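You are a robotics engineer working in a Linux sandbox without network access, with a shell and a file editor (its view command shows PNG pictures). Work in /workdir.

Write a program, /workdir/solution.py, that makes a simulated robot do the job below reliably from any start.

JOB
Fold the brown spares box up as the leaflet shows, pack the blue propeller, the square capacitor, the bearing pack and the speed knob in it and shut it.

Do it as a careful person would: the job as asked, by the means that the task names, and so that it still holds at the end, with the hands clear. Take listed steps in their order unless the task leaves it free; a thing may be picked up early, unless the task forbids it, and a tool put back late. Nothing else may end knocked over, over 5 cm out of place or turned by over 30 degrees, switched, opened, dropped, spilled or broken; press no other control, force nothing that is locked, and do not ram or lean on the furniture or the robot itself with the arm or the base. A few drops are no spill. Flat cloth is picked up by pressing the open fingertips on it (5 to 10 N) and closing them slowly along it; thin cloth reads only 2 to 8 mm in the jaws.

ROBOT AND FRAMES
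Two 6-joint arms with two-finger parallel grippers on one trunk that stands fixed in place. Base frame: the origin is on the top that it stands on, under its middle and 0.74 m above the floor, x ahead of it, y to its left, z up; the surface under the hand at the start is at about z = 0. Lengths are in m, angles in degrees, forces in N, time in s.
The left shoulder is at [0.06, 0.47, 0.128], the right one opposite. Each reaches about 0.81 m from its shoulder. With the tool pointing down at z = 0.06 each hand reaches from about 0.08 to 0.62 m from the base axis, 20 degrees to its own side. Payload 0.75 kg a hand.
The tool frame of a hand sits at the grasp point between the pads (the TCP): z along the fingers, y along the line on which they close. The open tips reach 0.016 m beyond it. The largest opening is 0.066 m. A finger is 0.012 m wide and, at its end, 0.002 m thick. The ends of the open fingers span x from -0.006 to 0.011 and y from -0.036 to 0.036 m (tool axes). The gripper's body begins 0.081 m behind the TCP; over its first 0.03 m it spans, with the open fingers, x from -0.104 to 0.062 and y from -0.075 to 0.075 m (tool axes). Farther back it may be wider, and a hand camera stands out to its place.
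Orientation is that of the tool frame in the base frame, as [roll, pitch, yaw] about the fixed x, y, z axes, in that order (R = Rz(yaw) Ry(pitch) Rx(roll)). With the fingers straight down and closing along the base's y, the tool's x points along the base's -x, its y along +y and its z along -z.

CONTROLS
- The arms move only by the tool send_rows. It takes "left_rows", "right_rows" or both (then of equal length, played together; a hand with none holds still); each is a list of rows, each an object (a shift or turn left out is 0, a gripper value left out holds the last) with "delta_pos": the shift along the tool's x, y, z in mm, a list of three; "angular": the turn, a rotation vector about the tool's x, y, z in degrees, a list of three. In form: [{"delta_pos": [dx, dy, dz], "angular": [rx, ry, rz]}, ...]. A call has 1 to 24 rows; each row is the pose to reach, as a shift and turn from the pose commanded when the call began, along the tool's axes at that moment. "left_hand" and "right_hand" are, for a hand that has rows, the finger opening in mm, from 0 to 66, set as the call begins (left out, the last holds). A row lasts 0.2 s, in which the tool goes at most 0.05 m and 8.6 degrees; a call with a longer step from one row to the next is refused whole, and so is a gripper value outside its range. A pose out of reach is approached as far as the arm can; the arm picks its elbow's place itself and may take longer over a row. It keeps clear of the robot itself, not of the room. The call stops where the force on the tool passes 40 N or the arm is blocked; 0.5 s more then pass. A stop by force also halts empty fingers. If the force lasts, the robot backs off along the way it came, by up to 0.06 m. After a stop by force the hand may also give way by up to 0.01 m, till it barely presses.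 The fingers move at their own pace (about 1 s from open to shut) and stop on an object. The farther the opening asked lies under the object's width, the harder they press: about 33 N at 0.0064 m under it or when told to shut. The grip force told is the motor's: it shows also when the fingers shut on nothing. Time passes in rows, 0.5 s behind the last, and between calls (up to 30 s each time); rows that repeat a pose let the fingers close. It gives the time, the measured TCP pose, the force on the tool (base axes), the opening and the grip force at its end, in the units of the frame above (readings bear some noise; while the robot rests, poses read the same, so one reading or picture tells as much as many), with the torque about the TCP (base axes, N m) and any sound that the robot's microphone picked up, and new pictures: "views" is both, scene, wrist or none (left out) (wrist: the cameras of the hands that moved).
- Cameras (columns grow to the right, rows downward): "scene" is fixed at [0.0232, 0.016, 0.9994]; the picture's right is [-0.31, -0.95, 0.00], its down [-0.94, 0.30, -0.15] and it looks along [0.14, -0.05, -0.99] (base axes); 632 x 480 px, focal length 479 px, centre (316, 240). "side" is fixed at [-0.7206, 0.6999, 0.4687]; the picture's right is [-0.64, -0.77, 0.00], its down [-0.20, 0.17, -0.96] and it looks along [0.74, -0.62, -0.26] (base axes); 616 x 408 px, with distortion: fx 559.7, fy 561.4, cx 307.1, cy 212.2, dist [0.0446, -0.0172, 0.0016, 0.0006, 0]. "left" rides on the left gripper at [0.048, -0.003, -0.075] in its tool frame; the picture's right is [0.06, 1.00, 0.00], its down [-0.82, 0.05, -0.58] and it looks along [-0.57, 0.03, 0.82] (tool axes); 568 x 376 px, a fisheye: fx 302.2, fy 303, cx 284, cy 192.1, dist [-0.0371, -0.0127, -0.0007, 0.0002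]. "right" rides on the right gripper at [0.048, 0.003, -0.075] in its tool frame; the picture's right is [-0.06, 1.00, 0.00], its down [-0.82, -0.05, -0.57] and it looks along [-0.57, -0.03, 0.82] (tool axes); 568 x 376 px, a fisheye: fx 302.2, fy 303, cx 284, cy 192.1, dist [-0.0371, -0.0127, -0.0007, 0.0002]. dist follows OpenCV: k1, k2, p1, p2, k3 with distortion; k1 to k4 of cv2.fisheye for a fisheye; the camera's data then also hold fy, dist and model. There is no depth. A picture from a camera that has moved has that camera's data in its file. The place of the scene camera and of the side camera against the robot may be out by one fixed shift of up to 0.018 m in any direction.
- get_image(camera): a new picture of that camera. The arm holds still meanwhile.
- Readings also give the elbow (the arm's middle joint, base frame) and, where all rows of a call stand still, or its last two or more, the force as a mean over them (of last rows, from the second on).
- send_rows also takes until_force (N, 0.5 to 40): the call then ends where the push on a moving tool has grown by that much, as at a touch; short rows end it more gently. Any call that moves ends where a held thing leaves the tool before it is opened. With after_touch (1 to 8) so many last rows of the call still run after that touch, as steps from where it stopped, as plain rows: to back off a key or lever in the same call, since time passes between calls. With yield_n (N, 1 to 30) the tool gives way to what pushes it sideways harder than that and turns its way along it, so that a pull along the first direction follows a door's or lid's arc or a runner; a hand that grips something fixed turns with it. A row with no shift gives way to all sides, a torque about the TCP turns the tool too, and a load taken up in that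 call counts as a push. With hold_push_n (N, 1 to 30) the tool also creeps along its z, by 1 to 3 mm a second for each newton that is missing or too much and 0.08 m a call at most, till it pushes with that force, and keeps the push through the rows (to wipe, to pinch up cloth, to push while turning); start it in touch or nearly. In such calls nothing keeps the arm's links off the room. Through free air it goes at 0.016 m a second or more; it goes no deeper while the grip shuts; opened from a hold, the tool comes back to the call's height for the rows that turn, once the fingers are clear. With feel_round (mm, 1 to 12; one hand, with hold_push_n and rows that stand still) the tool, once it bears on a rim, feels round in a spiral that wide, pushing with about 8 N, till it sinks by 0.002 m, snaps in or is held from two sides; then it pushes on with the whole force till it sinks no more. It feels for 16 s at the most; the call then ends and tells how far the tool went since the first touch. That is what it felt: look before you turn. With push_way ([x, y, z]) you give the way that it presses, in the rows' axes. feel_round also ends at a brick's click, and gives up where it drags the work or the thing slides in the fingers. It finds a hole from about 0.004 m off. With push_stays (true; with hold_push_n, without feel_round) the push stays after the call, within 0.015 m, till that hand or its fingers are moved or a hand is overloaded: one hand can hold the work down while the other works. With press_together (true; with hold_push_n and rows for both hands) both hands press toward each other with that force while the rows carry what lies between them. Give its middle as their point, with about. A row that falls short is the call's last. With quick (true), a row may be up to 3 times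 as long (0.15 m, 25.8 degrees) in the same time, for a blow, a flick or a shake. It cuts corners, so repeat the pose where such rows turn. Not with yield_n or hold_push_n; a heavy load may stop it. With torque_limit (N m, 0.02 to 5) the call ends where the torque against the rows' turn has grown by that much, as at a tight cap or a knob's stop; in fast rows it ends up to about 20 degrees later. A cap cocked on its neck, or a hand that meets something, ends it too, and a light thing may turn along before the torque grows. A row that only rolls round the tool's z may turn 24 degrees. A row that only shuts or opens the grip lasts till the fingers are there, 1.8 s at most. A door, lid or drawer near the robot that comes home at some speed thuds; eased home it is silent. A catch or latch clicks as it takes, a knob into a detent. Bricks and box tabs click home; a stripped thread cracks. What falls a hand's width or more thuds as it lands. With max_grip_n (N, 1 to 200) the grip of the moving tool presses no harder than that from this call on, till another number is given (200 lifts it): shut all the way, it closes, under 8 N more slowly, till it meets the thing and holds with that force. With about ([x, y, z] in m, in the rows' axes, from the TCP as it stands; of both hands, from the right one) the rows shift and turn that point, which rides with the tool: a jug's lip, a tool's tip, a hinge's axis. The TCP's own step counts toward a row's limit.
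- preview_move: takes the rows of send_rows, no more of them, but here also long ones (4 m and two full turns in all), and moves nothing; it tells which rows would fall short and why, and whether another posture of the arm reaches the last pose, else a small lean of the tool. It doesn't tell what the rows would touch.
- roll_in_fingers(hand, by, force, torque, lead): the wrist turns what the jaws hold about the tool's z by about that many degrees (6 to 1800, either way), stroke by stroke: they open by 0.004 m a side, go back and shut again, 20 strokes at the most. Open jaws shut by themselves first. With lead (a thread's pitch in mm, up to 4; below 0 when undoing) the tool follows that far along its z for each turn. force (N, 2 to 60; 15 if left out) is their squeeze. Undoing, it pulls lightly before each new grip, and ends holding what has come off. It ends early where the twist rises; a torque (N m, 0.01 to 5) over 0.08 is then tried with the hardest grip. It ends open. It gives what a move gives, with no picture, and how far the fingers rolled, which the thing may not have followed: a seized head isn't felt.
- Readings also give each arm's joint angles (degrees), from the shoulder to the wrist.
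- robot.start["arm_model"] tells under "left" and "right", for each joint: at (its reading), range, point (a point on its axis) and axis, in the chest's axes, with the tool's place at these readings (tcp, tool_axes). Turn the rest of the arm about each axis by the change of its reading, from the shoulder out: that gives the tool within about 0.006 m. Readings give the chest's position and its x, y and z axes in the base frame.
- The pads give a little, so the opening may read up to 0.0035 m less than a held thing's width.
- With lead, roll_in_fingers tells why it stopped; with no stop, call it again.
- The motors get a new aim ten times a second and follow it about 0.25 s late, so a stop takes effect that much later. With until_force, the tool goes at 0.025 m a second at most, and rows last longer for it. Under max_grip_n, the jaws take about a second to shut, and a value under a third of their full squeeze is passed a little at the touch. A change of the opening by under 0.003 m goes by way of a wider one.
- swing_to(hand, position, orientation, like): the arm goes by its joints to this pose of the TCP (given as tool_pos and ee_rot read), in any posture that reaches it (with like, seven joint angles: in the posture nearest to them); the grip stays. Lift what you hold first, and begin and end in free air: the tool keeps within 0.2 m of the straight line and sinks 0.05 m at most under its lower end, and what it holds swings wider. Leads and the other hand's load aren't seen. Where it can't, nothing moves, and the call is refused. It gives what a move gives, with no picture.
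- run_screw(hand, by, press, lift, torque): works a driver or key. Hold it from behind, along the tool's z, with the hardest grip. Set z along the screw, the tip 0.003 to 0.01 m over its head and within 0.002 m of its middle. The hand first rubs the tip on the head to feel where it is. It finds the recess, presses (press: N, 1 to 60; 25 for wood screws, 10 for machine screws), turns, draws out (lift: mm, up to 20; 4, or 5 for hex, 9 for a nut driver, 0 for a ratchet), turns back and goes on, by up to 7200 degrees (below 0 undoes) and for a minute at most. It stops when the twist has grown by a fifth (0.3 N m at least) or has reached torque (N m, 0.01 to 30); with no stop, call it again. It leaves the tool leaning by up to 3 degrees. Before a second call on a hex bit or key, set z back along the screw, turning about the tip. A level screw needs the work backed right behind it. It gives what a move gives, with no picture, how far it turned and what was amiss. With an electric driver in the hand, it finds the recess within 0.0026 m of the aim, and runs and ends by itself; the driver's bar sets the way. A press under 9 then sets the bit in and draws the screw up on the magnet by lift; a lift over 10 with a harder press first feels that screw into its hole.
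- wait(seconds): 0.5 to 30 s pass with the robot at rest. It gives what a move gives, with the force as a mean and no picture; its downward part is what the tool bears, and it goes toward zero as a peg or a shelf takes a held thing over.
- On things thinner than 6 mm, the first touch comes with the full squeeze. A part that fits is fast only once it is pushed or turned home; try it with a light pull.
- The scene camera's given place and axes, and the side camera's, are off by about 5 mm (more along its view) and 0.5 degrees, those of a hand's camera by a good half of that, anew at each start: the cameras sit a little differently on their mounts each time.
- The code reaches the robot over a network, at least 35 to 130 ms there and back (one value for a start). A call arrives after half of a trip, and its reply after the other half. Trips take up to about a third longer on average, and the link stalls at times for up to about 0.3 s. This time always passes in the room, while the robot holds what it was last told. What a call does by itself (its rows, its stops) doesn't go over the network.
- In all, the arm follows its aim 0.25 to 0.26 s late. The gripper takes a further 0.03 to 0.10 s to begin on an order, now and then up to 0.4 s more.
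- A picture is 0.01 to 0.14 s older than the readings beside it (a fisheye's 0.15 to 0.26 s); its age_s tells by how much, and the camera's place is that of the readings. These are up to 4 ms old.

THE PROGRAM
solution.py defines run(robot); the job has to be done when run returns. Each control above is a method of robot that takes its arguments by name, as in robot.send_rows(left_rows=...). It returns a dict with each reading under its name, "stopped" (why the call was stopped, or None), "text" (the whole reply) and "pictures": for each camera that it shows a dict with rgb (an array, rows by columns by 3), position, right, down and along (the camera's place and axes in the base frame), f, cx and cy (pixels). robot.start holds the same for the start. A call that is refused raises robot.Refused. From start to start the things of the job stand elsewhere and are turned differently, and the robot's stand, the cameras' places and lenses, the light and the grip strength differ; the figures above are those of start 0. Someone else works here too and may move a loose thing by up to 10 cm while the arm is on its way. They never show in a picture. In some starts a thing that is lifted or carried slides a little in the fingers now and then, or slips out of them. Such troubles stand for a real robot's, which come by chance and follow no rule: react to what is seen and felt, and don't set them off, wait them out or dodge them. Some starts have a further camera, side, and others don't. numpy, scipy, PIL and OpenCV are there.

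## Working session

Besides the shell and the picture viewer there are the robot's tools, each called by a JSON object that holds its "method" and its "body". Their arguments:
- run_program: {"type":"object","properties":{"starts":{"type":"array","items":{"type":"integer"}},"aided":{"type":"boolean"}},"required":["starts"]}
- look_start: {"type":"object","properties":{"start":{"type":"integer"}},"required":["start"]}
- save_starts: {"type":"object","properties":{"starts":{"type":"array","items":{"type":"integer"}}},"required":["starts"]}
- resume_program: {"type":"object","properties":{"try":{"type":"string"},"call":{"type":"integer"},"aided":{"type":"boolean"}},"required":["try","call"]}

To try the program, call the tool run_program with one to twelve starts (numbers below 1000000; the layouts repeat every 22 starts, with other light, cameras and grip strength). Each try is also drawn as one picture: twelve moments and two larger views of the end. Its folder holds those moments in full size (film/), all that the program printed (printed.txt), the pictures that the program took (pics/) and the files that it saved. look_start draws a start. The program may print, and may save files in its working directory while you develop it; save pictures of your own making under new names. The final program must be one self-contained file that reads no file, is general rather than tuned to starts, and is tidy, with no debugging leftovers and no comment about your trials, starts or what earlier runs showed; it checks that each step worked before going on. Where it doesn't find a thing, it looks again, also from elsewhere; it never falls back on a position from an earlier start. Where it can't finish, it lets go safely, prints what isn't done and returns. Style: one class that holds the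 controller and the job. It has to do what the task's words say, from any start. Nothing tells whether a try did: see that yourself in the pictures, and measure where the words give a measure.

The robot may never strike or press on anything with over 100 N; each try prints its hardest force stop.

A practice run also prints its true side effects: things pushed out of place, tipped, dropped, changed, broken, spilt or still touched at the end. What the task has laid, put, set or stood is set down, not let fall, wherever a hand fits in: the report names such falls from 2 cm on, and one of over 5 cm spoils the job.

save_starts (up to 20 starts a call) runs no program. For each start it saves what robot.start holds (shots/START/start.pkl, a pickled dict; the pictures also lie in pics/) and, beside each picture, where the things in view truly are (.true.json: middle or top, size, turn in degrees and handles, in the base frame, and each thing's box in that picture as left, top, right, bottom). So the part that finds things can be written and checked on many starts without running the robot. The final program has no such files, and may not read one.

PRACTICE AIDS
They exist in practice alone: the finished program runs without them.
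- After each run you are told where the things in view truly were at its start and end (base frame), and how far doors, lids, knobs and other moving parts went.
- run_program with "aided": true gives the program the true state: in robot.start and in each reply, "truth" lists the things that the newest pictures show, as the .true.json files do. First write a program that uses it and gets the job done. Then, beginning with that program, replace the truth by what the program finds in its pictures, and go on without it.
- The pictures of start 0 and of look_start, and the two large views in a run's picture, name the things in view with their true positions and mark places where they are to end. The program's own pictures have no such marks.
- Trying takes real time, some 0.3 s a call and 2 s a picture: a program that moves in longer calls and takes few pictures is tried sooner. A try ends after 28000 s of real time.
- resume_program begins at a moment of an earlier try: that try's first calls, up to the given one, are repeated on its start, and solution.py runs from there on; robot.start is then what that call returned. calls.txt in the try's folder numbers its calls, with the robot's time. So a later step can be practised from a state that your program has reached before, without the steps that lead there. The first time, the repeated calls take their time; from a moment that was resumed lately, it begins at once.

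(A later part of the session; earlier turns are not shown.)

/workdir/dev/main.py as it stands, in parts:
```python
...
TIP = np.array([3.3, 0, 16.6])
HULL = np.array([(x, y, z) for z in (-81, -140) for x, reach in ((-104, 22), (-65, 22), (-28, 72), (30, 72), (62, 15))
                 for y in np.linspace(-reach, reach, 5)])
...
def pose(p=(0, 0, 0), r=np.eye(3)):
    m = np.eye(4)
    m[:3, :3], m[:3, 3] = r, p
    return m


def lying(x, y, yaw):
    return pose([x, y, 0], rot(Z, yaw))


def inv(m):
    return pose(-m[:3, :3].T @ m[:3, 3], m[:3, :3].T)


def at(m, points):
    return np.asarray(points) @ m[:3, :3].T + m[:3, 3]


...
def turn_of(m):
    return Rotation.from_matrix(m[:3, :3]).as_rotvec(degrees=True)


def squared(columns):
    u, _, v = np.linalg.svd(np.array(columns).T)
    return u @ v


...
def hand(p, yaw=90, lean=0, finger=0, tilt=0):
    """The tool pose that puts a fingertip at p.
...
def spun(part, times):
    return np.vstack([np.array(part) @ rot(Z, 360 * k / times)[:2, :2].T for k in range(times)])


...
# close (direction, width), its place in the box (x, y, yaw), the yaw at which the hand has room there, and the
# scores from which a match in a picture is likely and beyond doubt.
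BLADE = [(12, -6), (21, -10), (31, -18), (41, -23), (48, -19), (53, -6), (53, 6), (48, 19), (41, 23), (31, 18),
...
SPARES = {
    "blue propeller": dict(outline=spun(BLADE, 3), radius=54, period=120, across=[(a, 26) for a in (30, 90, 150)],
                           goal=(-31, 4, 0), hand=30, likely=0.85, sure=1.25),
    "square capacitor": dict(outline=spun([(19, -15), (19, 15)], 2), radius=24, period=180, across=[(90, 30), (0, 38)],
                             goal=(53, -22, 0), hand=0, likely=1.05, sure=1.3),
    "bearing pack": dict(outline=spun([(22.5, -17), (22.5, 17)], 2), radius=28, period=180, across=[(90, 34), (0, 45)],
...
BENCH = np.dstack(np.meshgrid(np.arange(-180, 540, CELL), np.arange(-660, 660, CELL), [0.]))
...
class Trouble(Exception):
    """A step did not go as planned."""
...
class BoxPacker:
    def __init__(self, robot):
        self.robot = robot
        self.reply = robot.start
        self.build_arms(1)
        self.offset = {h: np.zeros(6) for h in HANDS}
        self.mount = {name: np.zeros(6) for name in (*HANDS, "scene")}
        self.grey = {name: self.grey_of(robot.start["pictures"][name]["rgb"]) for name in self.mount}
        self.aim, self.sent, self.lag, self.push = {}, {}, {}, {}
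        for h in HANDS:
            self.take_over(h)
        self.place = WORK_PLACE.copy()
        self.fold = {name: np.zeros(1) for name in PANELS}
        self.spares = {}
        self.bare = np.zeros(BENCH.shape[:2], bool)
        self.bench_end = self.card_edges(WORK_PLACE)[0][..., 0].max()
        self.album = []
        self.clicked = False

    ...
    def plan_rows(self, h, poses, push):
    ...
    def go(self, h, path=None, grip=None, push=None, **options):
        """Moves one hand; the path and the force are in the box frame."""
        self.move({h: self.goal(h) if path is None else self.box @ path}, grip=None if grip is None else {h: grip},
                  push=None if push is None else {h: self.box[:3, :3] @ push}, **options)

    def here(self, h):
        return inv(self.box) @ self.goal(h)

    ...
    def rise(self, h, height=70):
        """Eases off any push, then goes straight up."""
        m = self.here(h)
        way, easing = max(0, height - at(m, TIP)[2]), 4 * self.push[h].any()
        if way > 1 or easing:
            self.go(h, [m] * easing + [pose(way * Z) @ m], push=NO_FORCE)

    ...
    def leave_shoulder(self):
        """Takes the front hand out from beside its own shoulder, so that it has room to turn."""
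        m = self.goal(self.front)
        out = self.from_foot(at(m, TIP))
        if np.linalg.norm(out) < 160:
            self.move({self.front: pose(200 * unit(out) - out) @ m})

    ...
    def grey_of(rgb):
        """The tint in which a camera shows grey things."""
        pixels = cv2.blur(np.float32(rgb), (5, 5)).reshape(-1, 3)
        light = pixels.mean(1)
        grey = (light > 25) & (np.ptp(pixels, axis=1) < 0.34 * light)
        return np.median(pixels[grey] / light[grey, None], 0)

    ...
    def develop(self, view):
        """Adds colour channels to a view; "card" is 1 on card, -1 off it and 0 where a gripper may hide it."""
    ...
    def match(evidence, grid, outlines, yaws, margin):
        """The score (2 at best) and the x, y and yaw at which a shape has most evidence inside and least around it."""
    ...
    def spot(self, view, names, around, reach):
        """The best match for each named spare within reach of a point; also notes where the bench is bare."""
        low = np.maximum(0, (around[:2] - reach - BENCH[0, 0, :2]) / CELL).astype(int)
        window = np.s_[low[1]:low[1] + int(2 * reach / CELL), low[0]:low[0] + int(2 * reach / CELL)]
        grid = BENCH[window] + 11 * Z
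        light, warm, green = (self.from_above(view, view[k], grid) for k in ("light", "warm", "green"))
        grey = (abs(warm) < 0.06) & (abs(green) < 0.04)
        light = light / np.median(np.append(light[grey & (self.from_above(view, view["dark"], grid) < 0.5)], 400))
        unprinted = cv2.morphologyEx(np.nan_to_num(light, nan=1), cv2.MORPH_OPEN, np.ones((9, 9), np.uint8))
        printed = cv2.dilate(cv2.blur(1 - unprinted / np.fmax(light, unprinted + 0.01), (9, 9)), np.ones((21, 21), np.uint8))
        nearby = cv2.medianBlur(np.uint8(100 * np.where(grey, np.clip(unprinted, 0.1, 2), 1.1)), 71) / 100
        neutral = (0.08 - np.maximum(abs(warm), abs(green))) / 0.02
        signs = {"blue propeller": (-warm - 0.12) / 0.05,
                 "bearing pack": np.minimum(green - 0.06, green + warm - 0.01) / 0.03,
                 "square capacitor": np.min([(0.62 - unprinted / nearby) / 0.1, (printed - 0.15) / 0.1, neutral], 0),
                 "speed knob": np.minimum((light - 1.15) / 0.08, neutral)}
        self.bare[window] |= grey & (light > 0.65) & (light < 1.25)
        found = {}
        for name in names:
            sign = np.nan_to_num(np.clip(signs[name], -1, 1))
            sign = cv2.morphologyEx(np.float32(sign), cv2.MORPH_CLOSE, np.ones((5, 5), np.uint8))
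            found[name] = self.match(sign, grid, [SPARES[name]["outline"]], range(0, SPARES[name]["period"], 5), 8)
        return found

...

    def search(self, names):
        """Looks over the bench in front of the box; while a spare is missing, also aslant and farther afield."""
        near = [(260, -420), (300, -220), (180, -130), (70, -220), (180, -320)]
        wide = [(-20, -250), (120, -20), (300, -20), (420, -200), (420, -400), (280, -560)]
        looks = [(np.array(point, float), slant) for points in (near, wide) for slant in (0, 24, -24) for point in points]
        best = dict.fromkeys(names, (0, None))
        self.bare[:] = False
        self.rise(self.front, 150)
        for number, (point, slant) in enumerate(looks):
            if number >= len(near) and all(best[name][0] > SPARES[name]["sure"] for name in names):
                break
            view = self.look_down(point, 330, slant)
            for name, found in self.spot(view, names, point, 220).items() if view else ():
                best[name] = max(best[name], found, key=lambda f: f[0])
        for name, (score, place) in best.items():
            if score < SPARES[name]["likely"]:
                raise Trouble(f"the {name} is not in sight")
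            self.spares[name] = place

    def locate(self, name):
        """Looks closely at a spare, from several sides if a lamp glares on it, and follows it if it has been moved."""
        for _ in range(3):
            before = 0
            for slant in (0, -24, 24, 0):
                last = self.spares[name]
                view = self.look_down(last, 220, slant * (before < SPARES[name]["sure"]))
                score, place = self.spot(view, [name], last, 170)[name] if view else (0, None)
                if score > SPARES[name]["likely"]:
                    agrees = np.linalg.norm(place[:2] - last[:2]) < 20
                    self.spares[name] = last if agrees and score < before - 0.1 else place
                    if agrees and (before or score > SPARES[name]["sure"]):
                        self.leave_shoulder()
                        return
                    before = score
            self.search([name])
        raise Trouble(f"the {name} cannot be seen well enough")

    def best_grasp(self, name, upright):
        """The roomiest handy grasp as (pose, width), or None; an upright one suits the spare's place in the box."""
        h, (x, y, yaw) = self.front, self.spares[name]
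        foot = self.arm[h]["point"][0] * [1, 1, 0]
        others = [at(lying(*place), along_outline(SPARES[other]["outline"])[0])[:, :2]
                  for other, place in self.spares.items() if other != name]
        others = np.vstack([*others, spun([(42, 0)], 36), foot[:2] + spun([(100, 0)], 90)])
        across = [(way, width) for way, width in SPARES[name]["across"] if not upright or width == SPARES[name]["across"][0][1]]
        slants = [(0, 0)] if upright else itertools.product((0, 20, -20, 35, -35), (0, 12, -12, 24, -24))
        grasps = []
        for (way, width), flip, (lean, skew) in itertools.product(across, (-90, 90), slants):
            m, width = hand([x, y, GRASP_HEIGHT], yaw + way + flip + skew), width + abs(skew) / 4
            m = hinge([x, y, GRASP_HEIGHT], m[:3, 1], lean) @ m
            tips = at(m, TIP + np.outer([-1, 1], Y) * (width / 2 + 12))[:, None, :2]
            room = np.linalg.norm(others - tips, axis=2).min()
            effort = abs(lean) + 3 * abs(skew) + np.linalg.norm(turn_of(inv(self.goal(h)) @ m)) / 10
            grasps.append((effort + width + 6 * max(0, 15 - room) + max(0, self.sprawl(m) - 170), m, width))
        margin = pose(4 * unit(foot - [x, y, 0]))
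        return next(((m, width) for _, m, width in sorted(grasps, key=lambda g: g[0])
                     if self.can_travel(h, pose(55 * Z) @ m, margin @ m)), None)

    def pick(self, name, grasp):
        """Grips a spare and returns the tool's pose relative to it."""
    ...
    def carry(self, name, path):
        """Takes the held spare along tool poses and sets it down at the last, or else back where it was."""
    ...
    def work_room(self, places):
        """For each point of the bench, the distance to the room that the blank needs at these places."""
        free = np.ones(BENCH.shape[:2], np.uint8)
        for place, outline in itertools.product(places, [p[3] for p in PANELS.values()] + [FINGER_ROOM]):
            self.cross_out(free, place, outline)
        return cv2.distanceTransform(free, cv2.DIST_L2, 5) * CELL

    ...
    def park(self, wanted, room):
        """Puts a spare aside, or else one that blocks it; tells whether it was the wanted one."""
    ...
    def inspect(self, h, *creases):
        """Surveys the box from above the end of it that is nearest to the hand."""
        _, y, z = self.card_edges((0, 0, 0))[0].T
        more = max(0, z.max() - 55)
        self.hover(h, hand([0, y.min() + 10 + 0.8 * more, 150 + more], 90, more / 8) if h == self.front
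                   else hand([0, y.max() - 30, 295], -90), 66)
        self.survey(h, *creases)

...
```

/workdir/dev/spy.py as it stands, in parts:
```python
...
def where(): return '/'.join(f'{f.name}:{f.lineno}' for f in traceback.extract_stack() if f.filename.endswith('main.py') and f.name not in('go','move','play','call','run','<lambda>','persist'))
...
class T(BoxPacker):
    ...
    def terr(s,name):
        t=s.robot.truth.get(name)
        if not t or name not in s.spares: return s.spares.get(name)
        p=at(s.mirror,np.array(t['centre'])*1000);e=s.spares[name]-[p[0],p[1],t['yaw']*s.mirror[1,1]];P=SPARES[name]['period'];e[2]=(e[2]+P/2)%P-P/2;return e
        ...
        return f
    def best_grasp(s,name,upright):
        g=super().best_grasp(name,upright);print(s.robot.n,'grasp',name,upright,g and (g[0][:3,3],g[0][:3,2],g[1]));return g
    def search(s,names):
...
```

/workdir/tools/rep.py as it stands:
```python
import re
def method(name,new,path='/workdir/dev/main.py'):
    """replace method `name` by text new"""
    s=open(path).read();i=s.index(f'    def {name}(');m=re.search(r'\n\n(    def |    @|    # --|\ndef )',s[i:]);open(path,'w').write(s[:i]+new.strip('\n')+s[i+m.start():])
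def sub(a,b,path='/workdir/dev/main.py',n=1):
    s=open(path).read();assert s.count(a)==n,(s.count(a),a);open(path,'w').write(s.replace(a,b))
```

```bash
cd /workdir; tools/fin 120; cp view/a.png view/fin120.png; python3 - <<'EOF'
import glob,os,json,numpy as np
fs=sorted(glob.glob('/workdir/runs/120_start176/pics/*left.json'),key=lambda f:int(os.path.basename(f).split('_')[0]))
print(' '.join(f"{os.path.basename(f).split('_')[0]}{np.int32(1000*np.array(json.load(open(f))['position']))}" for f in fs if 740<int(os.path.basename(f).split('_')[0])<960))
EOF
```

```text
741[184  79 328] 752[148 102 119] 804[189  83 325] 809[188 101 306] 814[336 339 212] 818[384 302 150] 841[152  71 212] 846[188 100 307] 851[260 387 213] 855[152 336 186] 859[210 307 152] 882[239  98 212] 886[136  97 185] 890[343 101 187] 894[237  98 211] 899[258 489 321] 903[298 286 320] 908[177 196 320] 912[ 67 285 321] 916[178 387 321] 920[333 451 318] 924[382 285 309] 928[329 196 283] 932[220 286 284] 936[330 388 285] 940[106 486 283] 944[147 285 282] 948[ 93 195 308] 952[-84 285 281] 956[ 25 385 282]
```

View /workdir/view/fin120.png

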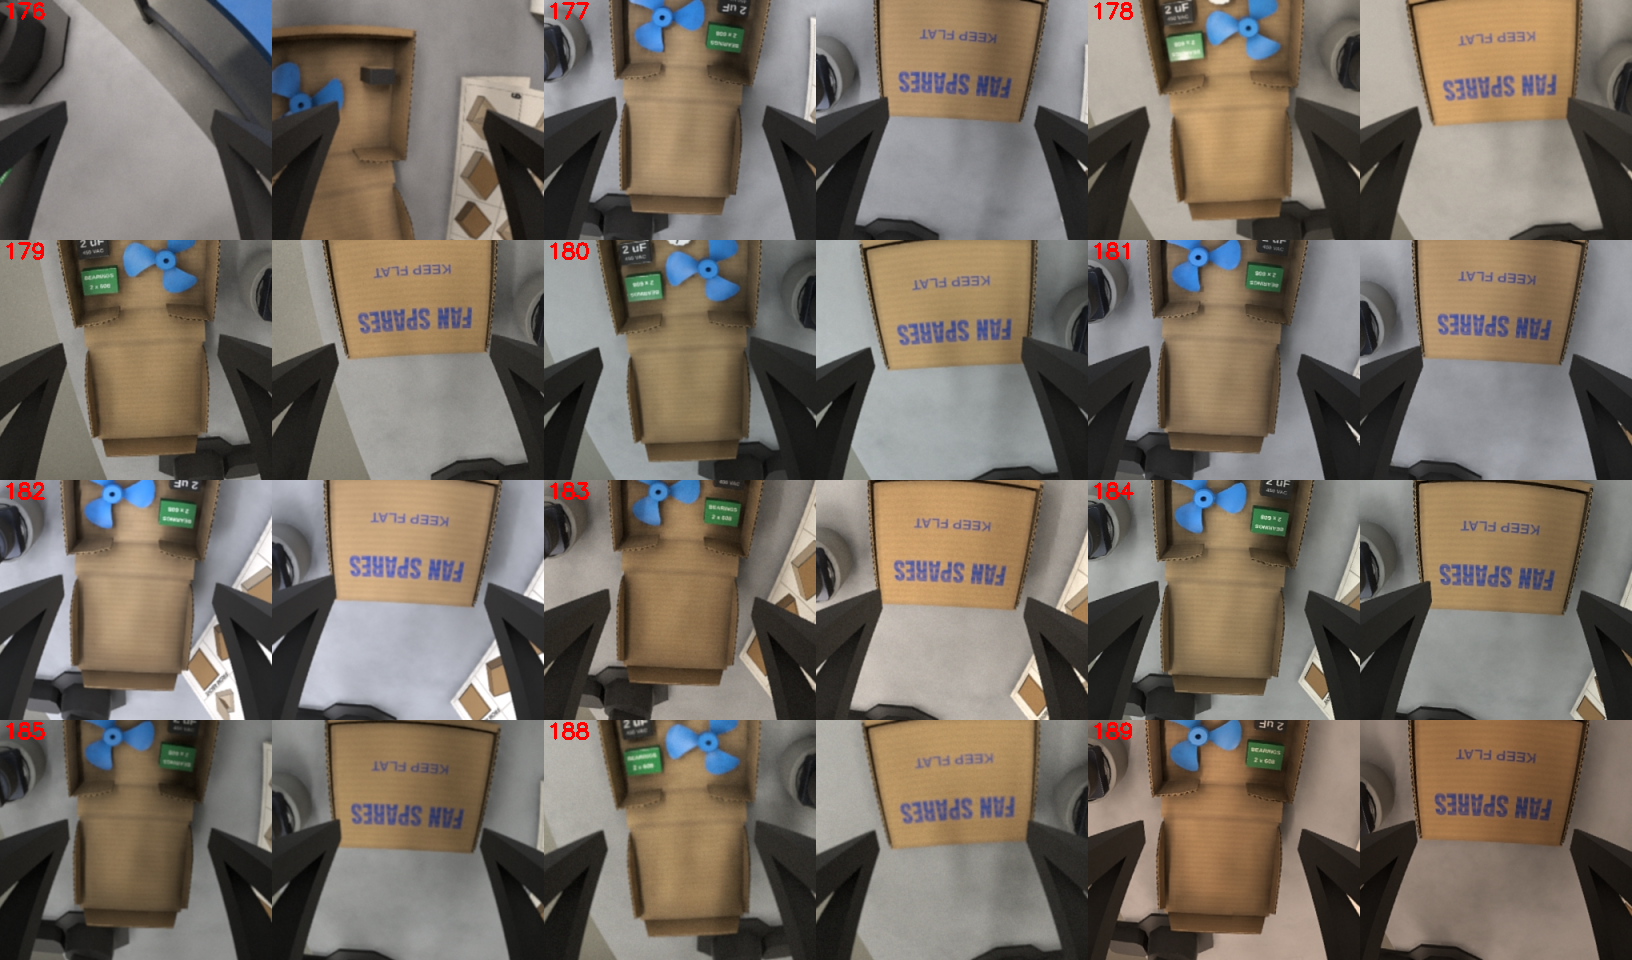

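```bash
cd /workdir && python3 - <<'EOF'
import cv2,numpy as np
r='/workdir/runs/120_start176/pics/'
T=[cv2.imread(r+f'{n}_left.png')[20:320,130:440] for n in (851,855,859,882,886)]
cv2.imwrite('/workdir/view/a.png',np.hstack(T))
EOF
sed -n 858,884p runs/120_start176/calls.txt | awk '{printf "%s:%.1f%s ",$1,$2-p,substr($4,1,2);p=$2} END{print ""}'; sed -n '/def develop/,/def camera/p;/def match/,/def panel/p' dev/main.py; cat tools/off.py | head -40
```

```text
858:1288.4se 859:0.8sw 860:0.0ge 861:0.5pr 862:2.3se 863:0.8sw 864:0.1ge 865:0.4pr 866:2.4se 867:0.8sw 868:0.0ge 869:0.4pr 870:3.0se 871:0.8sw 872:0.0ge 873:0.5pr 874:2.8se 875:0.7sw 876:0.1ge 877:0.4pr 878:2.0se 879:0.8sw 880:0.0ge 881:0.4pr 882:2.4se 883:0.8sw 884:0.1ge 
    def develop(self, view):
        """Adds colour channels to a view; "card" is 1 on card, -1 off it and 0 where a gripper may hide it."""
        red, green, blue = cv2.split(cv2.GaussianBlur(np.float32(view["rgb"] / self.grey[view["name"]]), (0, 0), 0.8))
        light = red + green + blue
        warm = (red - blue) / (light + 10)
        dark = light < 0.5 * np.percentile(light, 75)
        card = np.clip((warm - 0.075) / 0.035, -1, 1)
        card[(card < 0) & (dark | (warm < -0.08))] = 0
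        return dict(view, light=light, warm=warm, green=(green - red) / (light + 10), dark=dark, card=card)

    def camera(self, view):
    def match(evidence, grid, outlines, yaws, margin):
        """The score (2 at best) and the x, y and yaw at which a shape has most evidence inside and least around it."""
        evidence = cv2.GaussianBlur(np.nan_to_num(evidence), (0, 0), 1.0)
        reach = int((max(np.linalg.norm(o, axis=1).max() for o in outlines) + margin) / CELL) + 2
        best = (-np.inf, None)
        for yaw in yaws:
            inside = np.zeros((2 * reach + 1,) * 2, np.uint8)
            for outline in outlines:
                fill(inside, outline @ rot(Z, yaw)[:2, :2].T / CELL + reach)
            around = (cv2.distanceTransform(1 - inside, cv2.DIST_L2, 5) < margin / CELL) & (inside == 0)
            scores = cv2.filter2D(evidence, -1, inside / inside.sum() - around / around.sum(), borderType=cv2.BORDER_CONSTANT)
            if scores.max() > best[0]:
                best = (scores.max(), np.array([*grid.reshape(-1, 3)[scores.argmax(), :2], yaw]))
        return best

    def panel(self, name, **angles):
# offline helpers on a run's pics.pkl
import sys,pickle,glob,os;sys.path[:0]=['/workdir/dev']
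from spy import *
import dbg
class Off(BoxPacker):
    def __init__(s,run):
        s.dir=sorted(glob.glob(f'/workdir/runs/{run}*'))[-1];d=pickle.load(open(s.dir+'/pics.pkl','rb'));s.__dict__.update(d);s.bare=np.zeros(BENCH.shape[:2],bool)
    def view(s,p):
        v=dict(p,rgb=cv2.imdecode(p['jpg'],1));return s.develop(v)
    def at_n(s,n): return next(p for p in s.pics if p['n']>=n)
    def truth(s,p):
        B=s.mirror@dbg.truebox(p['truth']);y=B[:3,1];sg=int(s.mirror[1,1]);N={'FW':'front','WT':'rim','IW':'inner','BW':'back','LID':'lid','FL':'flap'}
        for c,d in(('R',sg),('L',-sg)): N.update({c+'S':('side',d),c+'W':('wing',d),c+'FE':('ear',d,-1),c+'BE':('ear',d,1)})
        return np.array([B[0,3],B[1,3],np.degrees(np.arctan2(-y[0],y[1]))]),{N[k]:t['now'] for k,t in p['truth'].items() if k in N}
    def draw(s,v,sc=2):
        im=cv2.resize(v['rgb'][...,::-1],None,fx=sc,fy=sc,interpolation=cv2.INTER_CUBIC);P=lambda p:tuple(int(round((x+.5)*sc-.5)) for x in np.clip(p,-9999,9999))
        F=s.card_edges(v['place'])[0]
        for p in s.pixels(v,F).reshape(-1,2): cv2.circle(im,P(p),0,(255,255,0),1)
        face,index,found,normal=s.find_edges(v,4);m=((found-s.pixels(v,F[face,index]))*normal).sum(1)
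        for p,e in zip(found,m): cv2.circle(im,P(p),2,(0,255,0) if abs(e)<2.5 else (0,0,255),-1)
        return im
```

View /workdir/view/a.png

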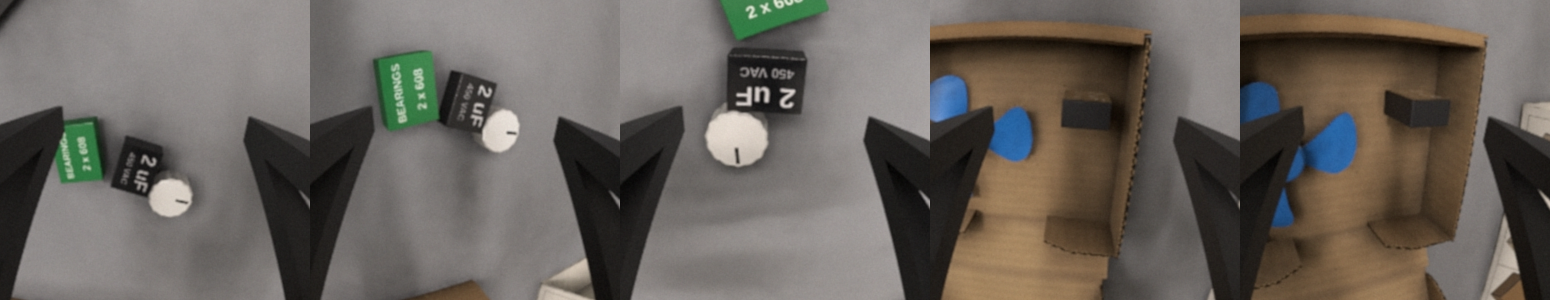

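```bash
cd /workdir && python3 - <<'EOF'
import glob,os,json,numpy as np,cv2
N=lambda f:int(os.path.basename(f).split('_')[0])
fs=sorted(glob.glob('/workdir/runs/120_start176/pics/*left.json'),key=N)
sel=[f for f in fs if 40<N(f)<260 and json.load(open(f))['position'][2]<.25]
print(' '.join(f"{N(f)}{np.int32(1000*np.array(json.load(open(f))['position']))}" for f in sel))
sc=sorted(glob.glob('/workdir/runs/120_start176/pics/*scene.png'),key=N)
print([N(f) for f in sc][:8])
T=[]
for f in sel[:12]:
    t=cv2.resize(cv2.imread(f[:-4]+'png')[0:330,100:470],(259,231),interpolation=cv2.INTER_AREA);cv2.putText(t,str(N(f)),(3,18),0,.7,(0,0,255),2);T.append(t)
while len(T)%6: T.append(0*T[0])
cv2.imwrite('/workdir/view/a.png',np.vstack([np.hstack(T[i:i+6]) for i in range(0,len(T),6)]))
EOF
```

```text
91[324 275 213] 97[370 239 150] 116[182 234 213] 121[176 233 151] 137[183 233 213] 142[202 299 213] 147[194 298 152] 165[122 192 212] 170[123 195 151] 189[262 161 212] 194[264 165 150] 234[230  84 197] 259[191 248 197]
[0, 8, 14, 235, 255, 260, 266, 329]
```

View /workdir/view/a.png

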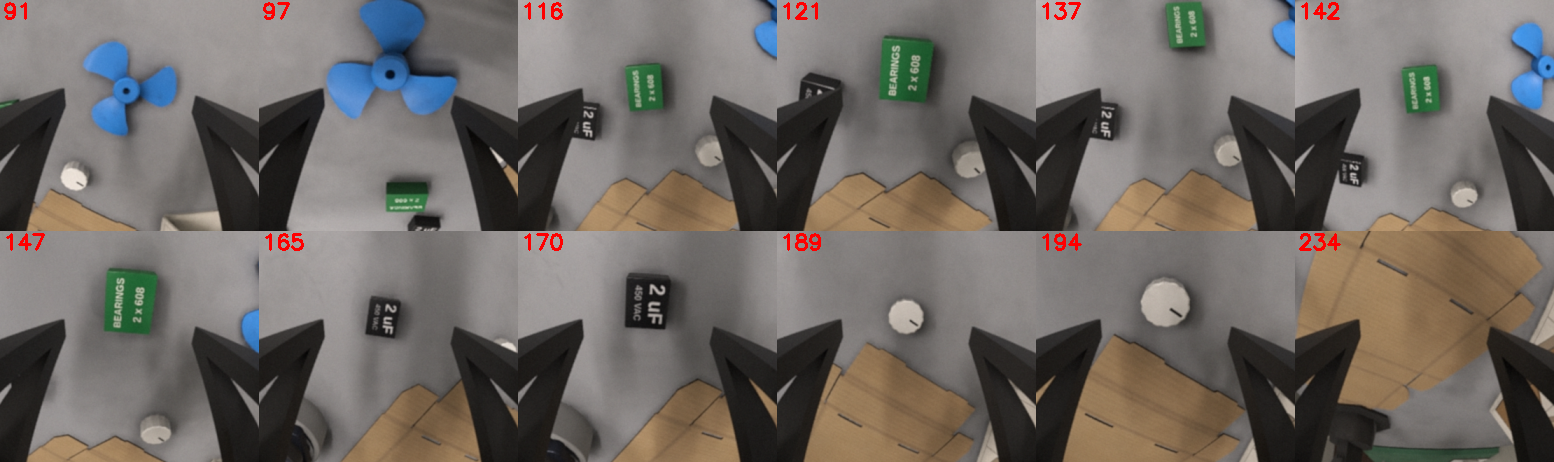

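```bash
cd /workdir && python3 - <<'EOF'
import glob,os,json,numpy as np,cv2
N=lambda f:int(os.path.basename(f).split('_')[0])
fs=sorted(glob.glob('/workdir/runs/120_start176/pics/*.json'),key=N)
T=[]
def crop(f,P=np.array([.26,.29,.01])):
    d=json.load(open(f));v=P-np.array(d['position']);x,y,z=[v@np.array(d[k]) for k in('right','down','along')]
    if z<=0: return
    fo=d.get('f') or d.get('fx');r=np.hypot(x,y)
    k=np.arctan2(r,z)/r if 'scene' not in f else 1/z
    u,w=d['cx']+fo*x*k,d['cy']+fo*y*k;im=cv2.imread(f[:-4]+'png');R=fo*.11/np.linalg.norm(v)
    if not(0<u<im.shape[1] and 0<w<im.shape[0]): return
    t=cv2.resize(cv2.getRectSubPix(im,(int(2*R),)*2,(u,w)),(190,190),interpolation=cv2.INTER_CUBIC);cv2.putText(t,str(N(f)),(3,18),0,.7,(0,0,255),2);return t
sel=[f for f in fs if 205<N(f)<232 and 'left' in f][:4]+[f for f in fs if 'scene' in f and N(f) in(235,266,810,847)]
T=[t for t in map(crop,sel) if t is not None]
cv2.imwrite('/workdir/view/a.png',np.hstack(T))
EOF
sed -n 171,212p runs/120_start176/calls.txt | awk '{printf "%s:%.1f%s ",$1,$2-p,substr($4,1,2);p=$2} END{print ""}'
```

```text
171:199.5se 172:0.8sw 173:2.2se 174:0.7sw 175:1.0se 176:0.8sw 177:1.3se 178:1.6se 179:1.4se 180:1.2se 181:0.0pr 182:2.8se 183:0.8sw 184:0.1ge 185:0.7pr 186:2.8se 187:0.7sw 188:0.1ge 189:0.6pr 190:2.4se 191:0.7sw 192:0.1ge 193:0.6pr 194:2.4se 195:0.8sw 196:0.0ge 197:0.6pr 198:2.4se 199:0.8sw 200:0.0ge 201:3.6se 202:0.8sw 203:1.2se 204:0.1ge 205:0.0ge 206:3.7se 207:0.8sw 208:2.5se 209:0.7sw 210:1.7se 211:1.2se 212:1.1se 
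```

View /workdir/view/a.png

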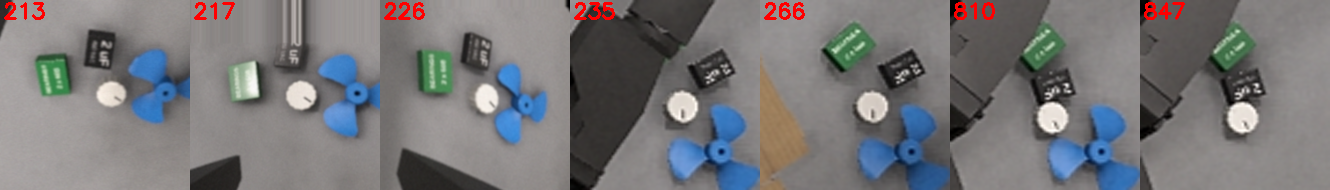

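```bash
cd /workdir
python3 - <<'EOF'
import glob,os,json,numpy as np,cv2
N=lambda f:int(os.path.basename(f).split('_')[0])
fs=sorted(glob.glob('/workdir/runs/120_start176/pics/*scene.json'),key=N)
def crop(f,P=np.array([.26,.29,.01])):
    d=json.load(open(f));v=P-np.array(d['position']);x,y,z=[v@np.array(d[k]) for k in('right','down','along')]
    fo=d.get('f') or d.get('fx')
    u,w=d['cx']+fo*x/z,d['cy']+fo*y/z;im=cv2.imread(f[:-4]+'png');R=fo*.1/np.linalg.norm(v)
    t=cv2.resize(cv2.getRectSubPix(im,(int(2*R),)*2,(u,w)),(100,100),interpolation=cv2.INTER_CUBIC);cv2.putText(t,str(N(f)),(3,12),0,.45,(0,0,255),1);return t
T=[crop(f) for f in fs if 260<N(f)<812][:32]
while len(T)%16: T.append(0*T[0])
cv2.imwrite('/workdir/view/a.png',np.vstack([np.hstack(T[i:i+16]) for i in range(0,len(T),16)]))
EOF
sed -n '/def under_front/,/def crease_rim/p' dev/main.py
```

```text
    def under_front(self, angle, x=40):
        return hand(at(self.panel("front", front=angle), [x, -168, 0]), 0, 40)

    def scoop_front(self, number):
        """The back hand tips the box up by a side, so that the front hand gets under the flat front wall."""
        wall = hand([88, 0, 34], -90, -25)
        lift = arc([-88, 0, 0], -Y, 0, 13 + number, wall)
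        self.hover(self.front, hand([68, -215, 70], 0, 45), 0)
        self.hover(self.back, pose(40 * Z) @ wall, 40)
        self.go(self.back, wall, speed=60)
        self.go(self.back, grip=0, hold=4)
        self.expect_card(self.back, "the side")
        self.go(self.back, lift, speed=40)
        self.go(self.front, [hand([68, -215, 7], 0, 45), hand([68, -166, 7], 0, 45)], speed=60)
        self.go(self.back, [*lift[::-1], wall], speed=40)
        self.go(self.back, push=-16 * Z)
        self.go(self.front, [self.under_front(a, 68) for a in (15, 30, 45, 60)], speed=50)
        self.pause(5)
        self.go(self.front, [self.under_front(30, 68), hand([68, -205, 40], 0, 40)], speed=80)
        self.release(self.back)
        self.inspect(self.front, ("front", 25, 0, 60))

    def raise_front(self, number):
        h = self.front
        self.inspect(h, ("front", self.angle("front"), 0, 80))
        if self.angle("front") < 14:
            self.scoop_front(number)
        self.press(self.back, 0, 55, 20)
        self.hover(h, hand([40, -200, 100], 0, 40), 0)
        self.go(h, [hand([40, -195, 8], 0, 40), *map(self.under_front, (6, 20, 40, 60, 75, 90))], speed=70)
        self.pause(6)
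        self.go(h, [self.under_front(70), self.under_front(40), hand([40, -190, 50], 0, 40)], speed=80)
        self.inspect(h, ("front", 45, 0, 80))
        return self.angle("front") > 37

    def crease_rim(self, number):
```

View /workdir/view/a.png

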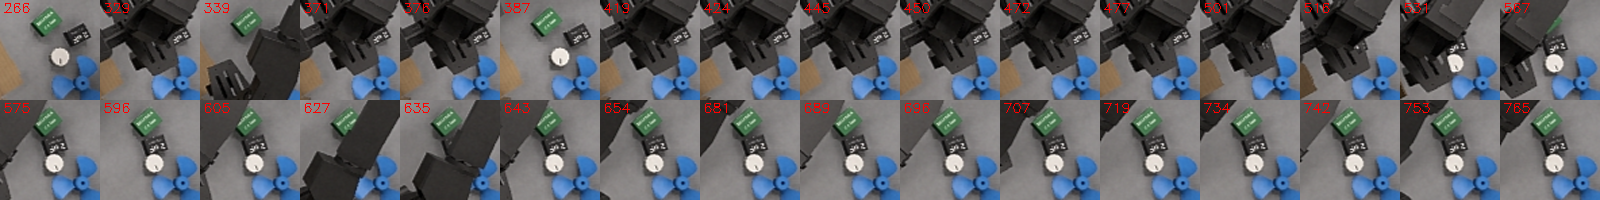

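```bash
cd /workdir && cmp solution.py dev/main_v8.py && cmp dev/main.py dev/main_v8.py && tools/py - <<'EOF'
from rep import *
sub("0, 13 + number, wall)","0, 14 + number, wall)")
sub("hand([68, -215, 70], 0, 45)","hand([68, -215, 70], 0, 41)")
sub("[hand([68, -215, 7], 0, 45), hand([68, -166, 7], 0, 45)]","[hand([68, -215, 7], 0, 41), hand([68, -166, 7], 0, 41)]")
sub('''        self.spares = {}
''','''        self.spares = {}
        self.print_shows = True
''')
sub('''        nearby = cv2.medianBlur''','''        printed = np.maximum(printed, not self.print_shows)
        nearby = cv2.medianBlur''')
sub('''    def search(self, names):''','''    def missing(self, name):
        """The trouble with a spare that is not found. The capacitor, which may have tumbled, is sought with and
        without its print in turn."""
        self.print_shows ^= name == "square capacitor"
        return Trouble(f"the {name} is not in sight")

    def search(self, names):''')
sub('''                raise Trouble(f"the {name} is not in sight")
''','''                raise self.missing(name)
''')
sub('''        raise Trouble(f"the {name} cannot be seen well enough")
''','''        raise self.missing(name)

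    def note_neighbours(self, view, name):
        others = [other for other in SPARES if other != name]
        for other, (score, place) in self.spot(view, others, self.spares[name], 120).items():
            if score > SPARES[other]["sure"]:
                self.spares[other] = place
''')
sub('''                        self.leave_shoulder()
''','''                        self.note_neighbours(view, name)
                        self.leave_shoulder()
''')
sub("def best_grasp(self, name, upright):","def best_grasp(self, name, upright, least_room=0):")
sub('''            tips = at(m, TIP + np.outer([-1, 1], Y) * (width / 2 + 12))[:, None, :2]
''','''            tips = at(m, [TIP + side * (width / 2 + gap) * Y for side in (-1, 1) for gap in (4, 12)])[:, None, :2]
''')
sub('''            grasps.append((effort''','''            if room >= least_room:
                grasps.append((effort''')
method('pack','''
    def is_packed(self, name):
        """Whether a spare was last seen near its place in the box, clear of where the wings and the flap go."""
        m, spare = inv(self.box) @ lying(*self.spares[name]), SPARES[name]
        outline = at(m, np.insert(spare["outline"], 2, 0, 1))
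        return (abs(outline) < [82, 70, 1]).all() and np.linalg.norm(m[:2, 3] - spare["goal"][:2]) < 20

    def pack(self, name):
        h, spare = self.front, SPARES[name]
        self.inspect(h)
        self.locate(name)
        if self.is_packed(name):
            return True
        start = at(inv(self.box), self.spares[name] * [1, 1, 0])
        inside = (abs(start) < [86, 79, 1]).all()
        grasp = self.best_grasp(name, upright=True, least_room=0 if inside else 7)
        if grasp is None:
            self.park(name, self.work_room([self.place]))
            return False
        held, (x, y, yaw) = self.pick(name, grasp), spare["goal"]
        m = min((pose(3 * Z) @ lying(x, y, yaw + turn) @ held for turn in range(0, 360, spare["period"])),
                key=lambda m: abs(turn_of(inv(m) @ hand(Z, spare["hand"]))[2]))
        outside = -97 - spare["radius"]
        way = [pose([-0.3 * x, back, up]) @ m for back, up in ((outside - y, 33), (outside - y, 59), (-0.3 * y, 59))]
        if start[1] > outside:
            way.insert(0, pose([0, outside - start[1], 36]) @ self.here(h))
        self.carry(name, self.box @ ([m] if inside else [*way, m]))
        self.rise(h, 110)
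        self.locate(name)
        return self.is_packed(name)
''')
S='/workdir/dev/spy.py'
sub('''    def best_grasp(s,name,upright):
        g=super().best_grasp(name,upright)''','''    def plan_rows(s,h,poses,push):
        B=np.vstack([at(inv(s.box)@m,HULL*[1,75/72,1]) for m in poses]);p=B[B[:,2].argmin()]
        if p[2]<33: print(s.robot.n,'LOW',h==s.front,p,where().split('/')[-2:])
        return super().plan_rows(h,poses,push)
    def best_grasp(s,name,upright,**k):
        print('   others',*[s.terr(n) for n in SPARES if n!=name])
        g=super().best_grasp(name,upright,**k)''',S)
EOF
sed -n '/def picture/,/def develop/p;/def camera/,/def pixels/p' dev/main.py; python3 -c "
import json;print(list(json.load(open('/workdir/runs/120_start176/pics/882_left.json'))))"
```

```text
    def picture(self, name):
        view = dict(self.robot.get_image(camera=name)["pictures"][name], name=name, place=self.place)
        seat = self.mirror @ pose(1000 * np.array(view["position"]), squared([view[k] for k in ("right", "down", "along")]))
        if name in HANDS:
            view.update(joints=self.read_joints(name), opening=self.opening(name))
            seat = inv(self.read_pose(name)) @ seat
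        return self.develop(dict(view, seat=seat))

    def develop(self, view):
    def camera(self, view):
        name = view["name"]
        m = view["seat"] @ twist(self.mount[name])
        return self.chain(name, view["joints"] + self.offset[name])[0] @ m if name in HANDS else m

    def pixels(self, view, points):
['position', 'right', 'down', 'along', 'f', 'cx', 'cy', 'fy', 'dist', 'model', 'age_s']
```

```bash
cd /workdir && tools/py - <<'EOF'
import sys,glob,json,os;sys.path.insert(0,'/workdir/dev')
from main import *
R='/workdir/runs/120_start176/pics/';N=lambda f:int(os.path.basename(f).split('_')[0])
rd=lambda f:cv2.imread(f[:-4]+'png')[...,::-1]
class O(BoxPacker):
    def __init__(s): s.mirror=np.diag([1.,-1,1,1]);s.bare=np.zeros(BENCH.shape[:2],bool)
    def camera(s,v): return s.mirror@pose(1000*np.array(v['position']),squared([v[k] for k in('right','down','along')]))
s=O();fs=sorted(glob.glob(R+'*left.json'),key=N);s.grey={'left':s.grey_of(rd(fs[0]))};n='square capacitor';o=[]
for f in [f for f in fs if 880<N(f)<1035]:
    v=s.develop(dict(json.load(open(f)),rgb=rd(f),name='left',opening=66));c=s.camera(v);p=c[:3,3]-c[:3,2]*c[2,3]/c[2,2]
    s.print_shows=False;sc,pl=s.spot(v,[n],p,220 if c[2,3]>250 else 170)[n]
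    o.append(f"{N(f)}:{sc:.2f}"+('*' if np.hypot(pl[0]-246,pl[1]+56)<35 else f'({pl[0]:.0f},{pl[1]:.0f})'))
print(' '.join(o))
EOF
```

```text
Traceback (most recent call last):
  File "<stdin>", line 11, in <module>
  File "/workdir/dev/main.py", line 733, in spot
    light, warm, green = (self.from_above(view, view[k], grid) for k in ("light", "warm", "green"))
    ^^^^^^^^^^^^^^^^^^
  File "/workdir/dev/main.py", line 733, in <genexpr>
    light, warm, green = (self.from_above(view, view[k], grid) for k in ("light", "warm", "green"))
                          ~~~~~~~~~~~~~~~^^^^^^^^^^^^^^^^^^^^^
  File "/workdir/dev/main.py", line 543, in from_above
    x, y, z = np.moveaxis(at(inv(self.camera(view)), grid) @ view["seat"][:3, :3].T, -1, 0)
                                                             ~~~~^^^^^^^^
KeyError: 'seat'
```

```bash
cd /workdir && cat > tools/offcap.py <<'EOF'
import sys,glob,json,os;sys.path.insert(0,'/workdir/dev')
from main import *
R='/workdir/runs/120_start176/pics/';N=lambda f:int(os.path.basename(f).split('_')[0])
rd=lambda f:cv2.imread(f[:-4]+'png')[...,::-1]
class O(BoxPacker):
    def __init__(s): s.mirror=np.diag([1.,-1,1,1]);s.bare=np.zeros(BENCH.shape[:2],bool)
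    def camera(s,v): return s.mirror@pose(1000*np.array(v['position']),squared([v[k] for k in('right','down','along')]))
s=O();fs=sorted(glob.glob(R+'*left.json'),key=N);s.grey={'left':s.grey_of(rd(fs[0]))};n='square capacitor';o=[]
seat=s.mirror@pose([48,-3,-75],squared([[.06,1,0],[-.82,.05,-.58],[-.57,.03,.82]]))
for f in [f for f in fs if 880<N(f)<1035]:
    v=s.develop(dict(json.load(open(f)),rgb=rd(f),name='left',opening=66,seat=seat));c=s.camera(v);p=c[:3,3]-c[:3,2]*c[2,3]/c[2,2]
    s.print_shows=False;sc,pl=s.spot(v,[n],p,220 if c[2,3]>250 else 170)[n]
    o.append(f"{N(f)}:{sc:.2f}"+('*' if np.hypot(pl[0]-246,pl[1]+56)<35 else f'({pl[0]:.0f},{pl[1]:.0f})' if sc>1 else ''))
print(' '.join(o))
EOF
python3 tools/offcap.py
```

```text
882:1.01* 886:1.04* 890:1.04* 894:1.02* 899:0.89 903:0.84* 908:1.02* 912:0.79 916:1.01(87,-418) 920:0.88 924:1.17* 928:0.99* 932:0.78 936:0.97 940:0.91 944:0.81 948:1.12* 952:0.54* 956:0.82 960:0.90 964:1.09(-51,34) 968:0.91* 972:0.67 976:0.46 981:0.77 985:0.87 989:0.86 993:0.95* 997:0.67 1001:0.46 1005:0.63 1010:0.86 1015:0.88 1019:1.05* 1023:0.66 1027:0.46 1031:0.45
```

```bash
cd /workdir && tools/py - <<'EOF'
from rep import *
sub('''            found[name] = self.match(sign, grid, [SPARES[name]["outline"]], range(0, SPARES[name]["period"], 5), 8)
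''','''            faces = [SPARES[name]["outline"], *([] if self.print_shows else SPARES[name].get("edges", []))]
            found[name] = max((self.match(sign, grid, [face], range(0, SPARES[name]["period"], 5), 8) for face in faces),
                              key=lambda f: f[0])
''')
sub('''goal=(53, -22, 0), hand=0, likely=1.05, sure=1.3),''','''goal=(53, -22, 0), hand=0, likely=1.05, sure=1.3, edges=[spun([(18, -10), (18, 10)], 2)]),''')
sub('''# scores from which a match in a picture is likely and beyond doubt.''','''# scores from which a match in a picture is likely and beyond doubt.  Edges are its outlines when it stands on one.''')
EOF
python3 tools/offcap.py
```

```text
882:1.44* 886:1.40* 890:1.44* 894:1.44* 899:0.90 903:1.01(291,-54) 908:1.33* 912:0.89 916:1.11(16,-453) 920:0.98 924:1.37* 928:1.27* 932:0.88 936:0.98 940:1.05(152,-519) 944:0.94 948:1.38* 952:0.69* 956:1.13(54,-405) 960:1.04(33,-375) 964:1.44* 968:1.28* 972:0.86 976:0.52 981:0.96 985:0.89 989:1.28* 993:1.34* 997:0.86 1001:0.47 1005:0.85 1010:1.12(20,-374) 1015:1.20* 1019:1.46* 1023:0.85 1027:0.51 1031:0.49
```

```bash
cd /workdir; tools/m "0,13"
```

```text
(no output)
```

{"method": "run_program", "body": {"starts": [176], "aided": true}}

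```text
start 176: the program ran to its end; ended at 1447 s after 999 calls; force stops 0; side effects: none; picture: runs/121_start176/film.png
truly, at the start (base frame, m): brown spares box middle [0.204, -0.107, 0.002], turned 149.0 degrees; blue propeller middle [0.322, 0.23, 0.01], turned -120.0 degrees; brown spares box inside top [0.203, -0.108, 0.003], turned 149.0 degrees; square capacitor middle [0.122, 0.152, 0.009], turned -96.0 degrees; bearing pack middle [0.186, 0.192, 0.009], turned 98.0 degrees; speed knob middle [0.267, 0.121, 0.009], turned -122.0 degrees; brown spares box wall top middle [0.271, 0.005, 0.002], turned to -0.0 degrees (shut 90.0, open 0.0); brown spares box inner wall middle [0.285, 0.028, 0.002], turned to 0.0 degrees (shut 90.0, open 0.0); brown spares box front wall middle [0.257, -0.018, 0.002], turned to -0.0 degrees (shut 90.0, open 0.0); brown spares box left front ear middle [0.352, -0.073, 0.002], turned to -0.0 degrees (shut 90.0, open 0.0); brown spares box right front ear middle [0.163, 0.04, 0.002], turned to -0.0 degrees (shut 90.0, open 0.0); brown spares box left side middle [0.299, -0.164, 0.002], turned to 0.0 degrees (shut 90.0, open 0.0); brown spares box right side middle [0.109, -0.05, 0.002], turned to 0.0 degrees (shut 90.0, open 0.0); leaflet middle [0.497, -0.153, 0.133], turned -86.0 degrees; brown spares box back wall middle [0.151, -0.195, 0.002], turned to -0.0 degrees (shut 90.0, open 0.0); brown spares box left back ear middle [0.246, -0.252, 0.002], turned to 0.0 degrees (shut 90.0, open 0.0)
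truly, at the end (base frame, m): brown spares box middle [0.185, 0.035, 0.002], turned 178.0 degrees; blue propeller middle [0.155, 0.031, 0.013], turned 0.0 degrees; brown spares box inside top [0.185, 0.033, 0.003], turned 178.0 degrees; square capacitor middle [0.24, 0.059, 0.012], turned 1.0 degrees; bearing pack middle [0.234, 0.009, 0.012], turned 176.0 degrees; speed knob middle [0.189, 0.082, 0.012], turned -125.0 degrees; marker pen middle [0.53, 0.4, 0.009], turned -78.0 degrees; brown spares box wall top middle [0.188, 0.111, 0.05], turned to 90.8 degrees (shut 90.0, open 0.0); leaflet middle [0.497, -0.153, 0.133], turned -86.0 degrees; brown spares box left front ear middle [0.245, 0.109, 0.026], turned to 89.6 degrees (shut 90.0, open 0.0); brown spares box front wall middle [0.188, 0.114, 0.026], turned to 89.4 degrees (shut 90.0, open 0.0); brown spares box inner wall middle [0.188, 0.107, 0.026], turned to 88.4 degrees (shut 90.0, open 0.0); brown spares box lid flap middle [0.188, 0.103, 0.023], turned to 85.0 degrees (shut 90.0, open 0.0); brown spares box right front ear middle [0.131, 0.113, 0.026], turned to 89.6 degrees (shut 90.0, open 0.0); desk calendar middle [0.61, 0.26, 0.065], turned -98.0 degrees; brown spares box left back ear middle [0.242, -0.042, 0.026], turned to 92.1 degrees (shut 90.0, open 0.0)
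truly, parts that move: brown spares box wall top turns from 90 (shut) to 0 (open) degrees: -0 at the start, -0.2 to 98.9 on the way, 90.8 at the end; brown spares box inner wall turns from 90 (shut) to 0 (open) degrees: 0 at the start, 0 to 109.2 on the way, 88.4 at the end; brown spares box front wall turns from 90 (shut) to 0 (open) degrees: -0 at the start, -0.1 to 90.7 on the way, 89.4 at the end; brown spares box left front ear turns from 90 (shut) to 0 (open) degrees: -0 at the start, -11.3 to 158.2 on the way, 89.6 at the end; brown spares box right front ear turns from 90 (shut) to 0 (open) degrees: -0 at the start, -14 to 159.3 on the way, 89.6 at the end; brown spares box left side turns from 90 (shut) to 0 (open) degrees: 0 at the start, 0 to 140 on the way, 89.8 at the end; brown spares box right side turns from 90 (shut) to 0 (open) degrees: 0 at the start, 0 to 141.3 on the way, 89.8 at the end; brown spares box back wall turns from 90 (shut) to 0 (open) degrees: -0 at the start, -0.7 to 90.7 on the way, 87.8 at the end
```

```bash
cd /workdir && cp dev/main_v8.py solution.py; grep -E "LOW|==|Trying|FAIL|front~" runs/121_start176/out.txt | cut -c1-130 | head -50; sed -n '/== 10 /,/== 11/p' runs/121_start176/out.txt | grep -E "others|grasp" | cut -c1-100
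```

```text
== 0 find the flat box @52 t=67 real=46
== 1 make room for it @177 t=205 real=131
== 2 slide it between the arms @265 t=328 real=213
== 3 fold the sides up @376 t=489 real=342
== 4 fold the front ears in @431 t=579 real=409
436 survey [96 97] front~-0 err [-1.3 -0.2  0.2] 
444 LOW True [  99.3 -335.6   31.5] ['raise_front:1134', 'scoop_front:1121']
461 survey [97 96] front~28 err [-1.3  0.3  0.2] WT=1 IW=1 FW=27 fS=83
478 survey [96 97] front~49 err [-1.4  0.4  0.2] WT=1 IW=1
== 5 fold the front wall up @478 t=659 real=465
495 survey [98 97] front~36 rim~46 err [-1.5  0.9  0.2] WT=44 IW=1
532 survey [96 97] front~89 err [-1.2  1.3  0.2] WT=90 IW=89
== 6 roll the inner wall in @532 t=748 real=534
== 7 fold the back ears in @597 t=861 real=613
== 8 fold the back wall up @649 t=941 real=668
== 9 fold the wings in @753 t=1114 real=790
== 10 fold the flap in @779 t=1157 real=821
== 11 pack the spares @934 t=1332 real=926
== 12 shut the lid @987 t=1430 real=999
== 13 take the hands away @992 t=1440 real=1003
== END err [-0.5  3.3 -0.1] WT=91 IW=88 FW=89 fFE=90 nFE=90 fBE=92 FL=85
   others [ 1.  -1.5 -6. ] [ 0.5  1.  -2. ] [-1.5  1.  -2. ]
789 grasp blue propeller True (array([ 334.2, -293.7,   24.6]), array([ 0.,  0., -1.]), 26.0)
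   others [-5.5 -0.5 -5. ] [ 0.5  1.  -2. ] [ 0.  1. -2.]
826 grasp square capacitor True (array([ 248.4, -295.3,   24.6]), array([ 0.,  0., -1.]), 30.0)
   others [-5.5 -0.5 -5. ] [-0.5  2.   1. ] [ 1.5  1.  -2. ]
863 grasp bearing pack True (array([ 191.1, -302.8,   24.6]), array([ 0.,  0., -1.]), 34.0)
   others [-5.5 -0.5 -5. ] [-0.5  0.5  1. ] [-1.5  2.5  1. ]
900 grasp speed knob True (array([ 267. , -343.2,   24.6]), array([ 0.,  0., -1.]), 34.0)
```

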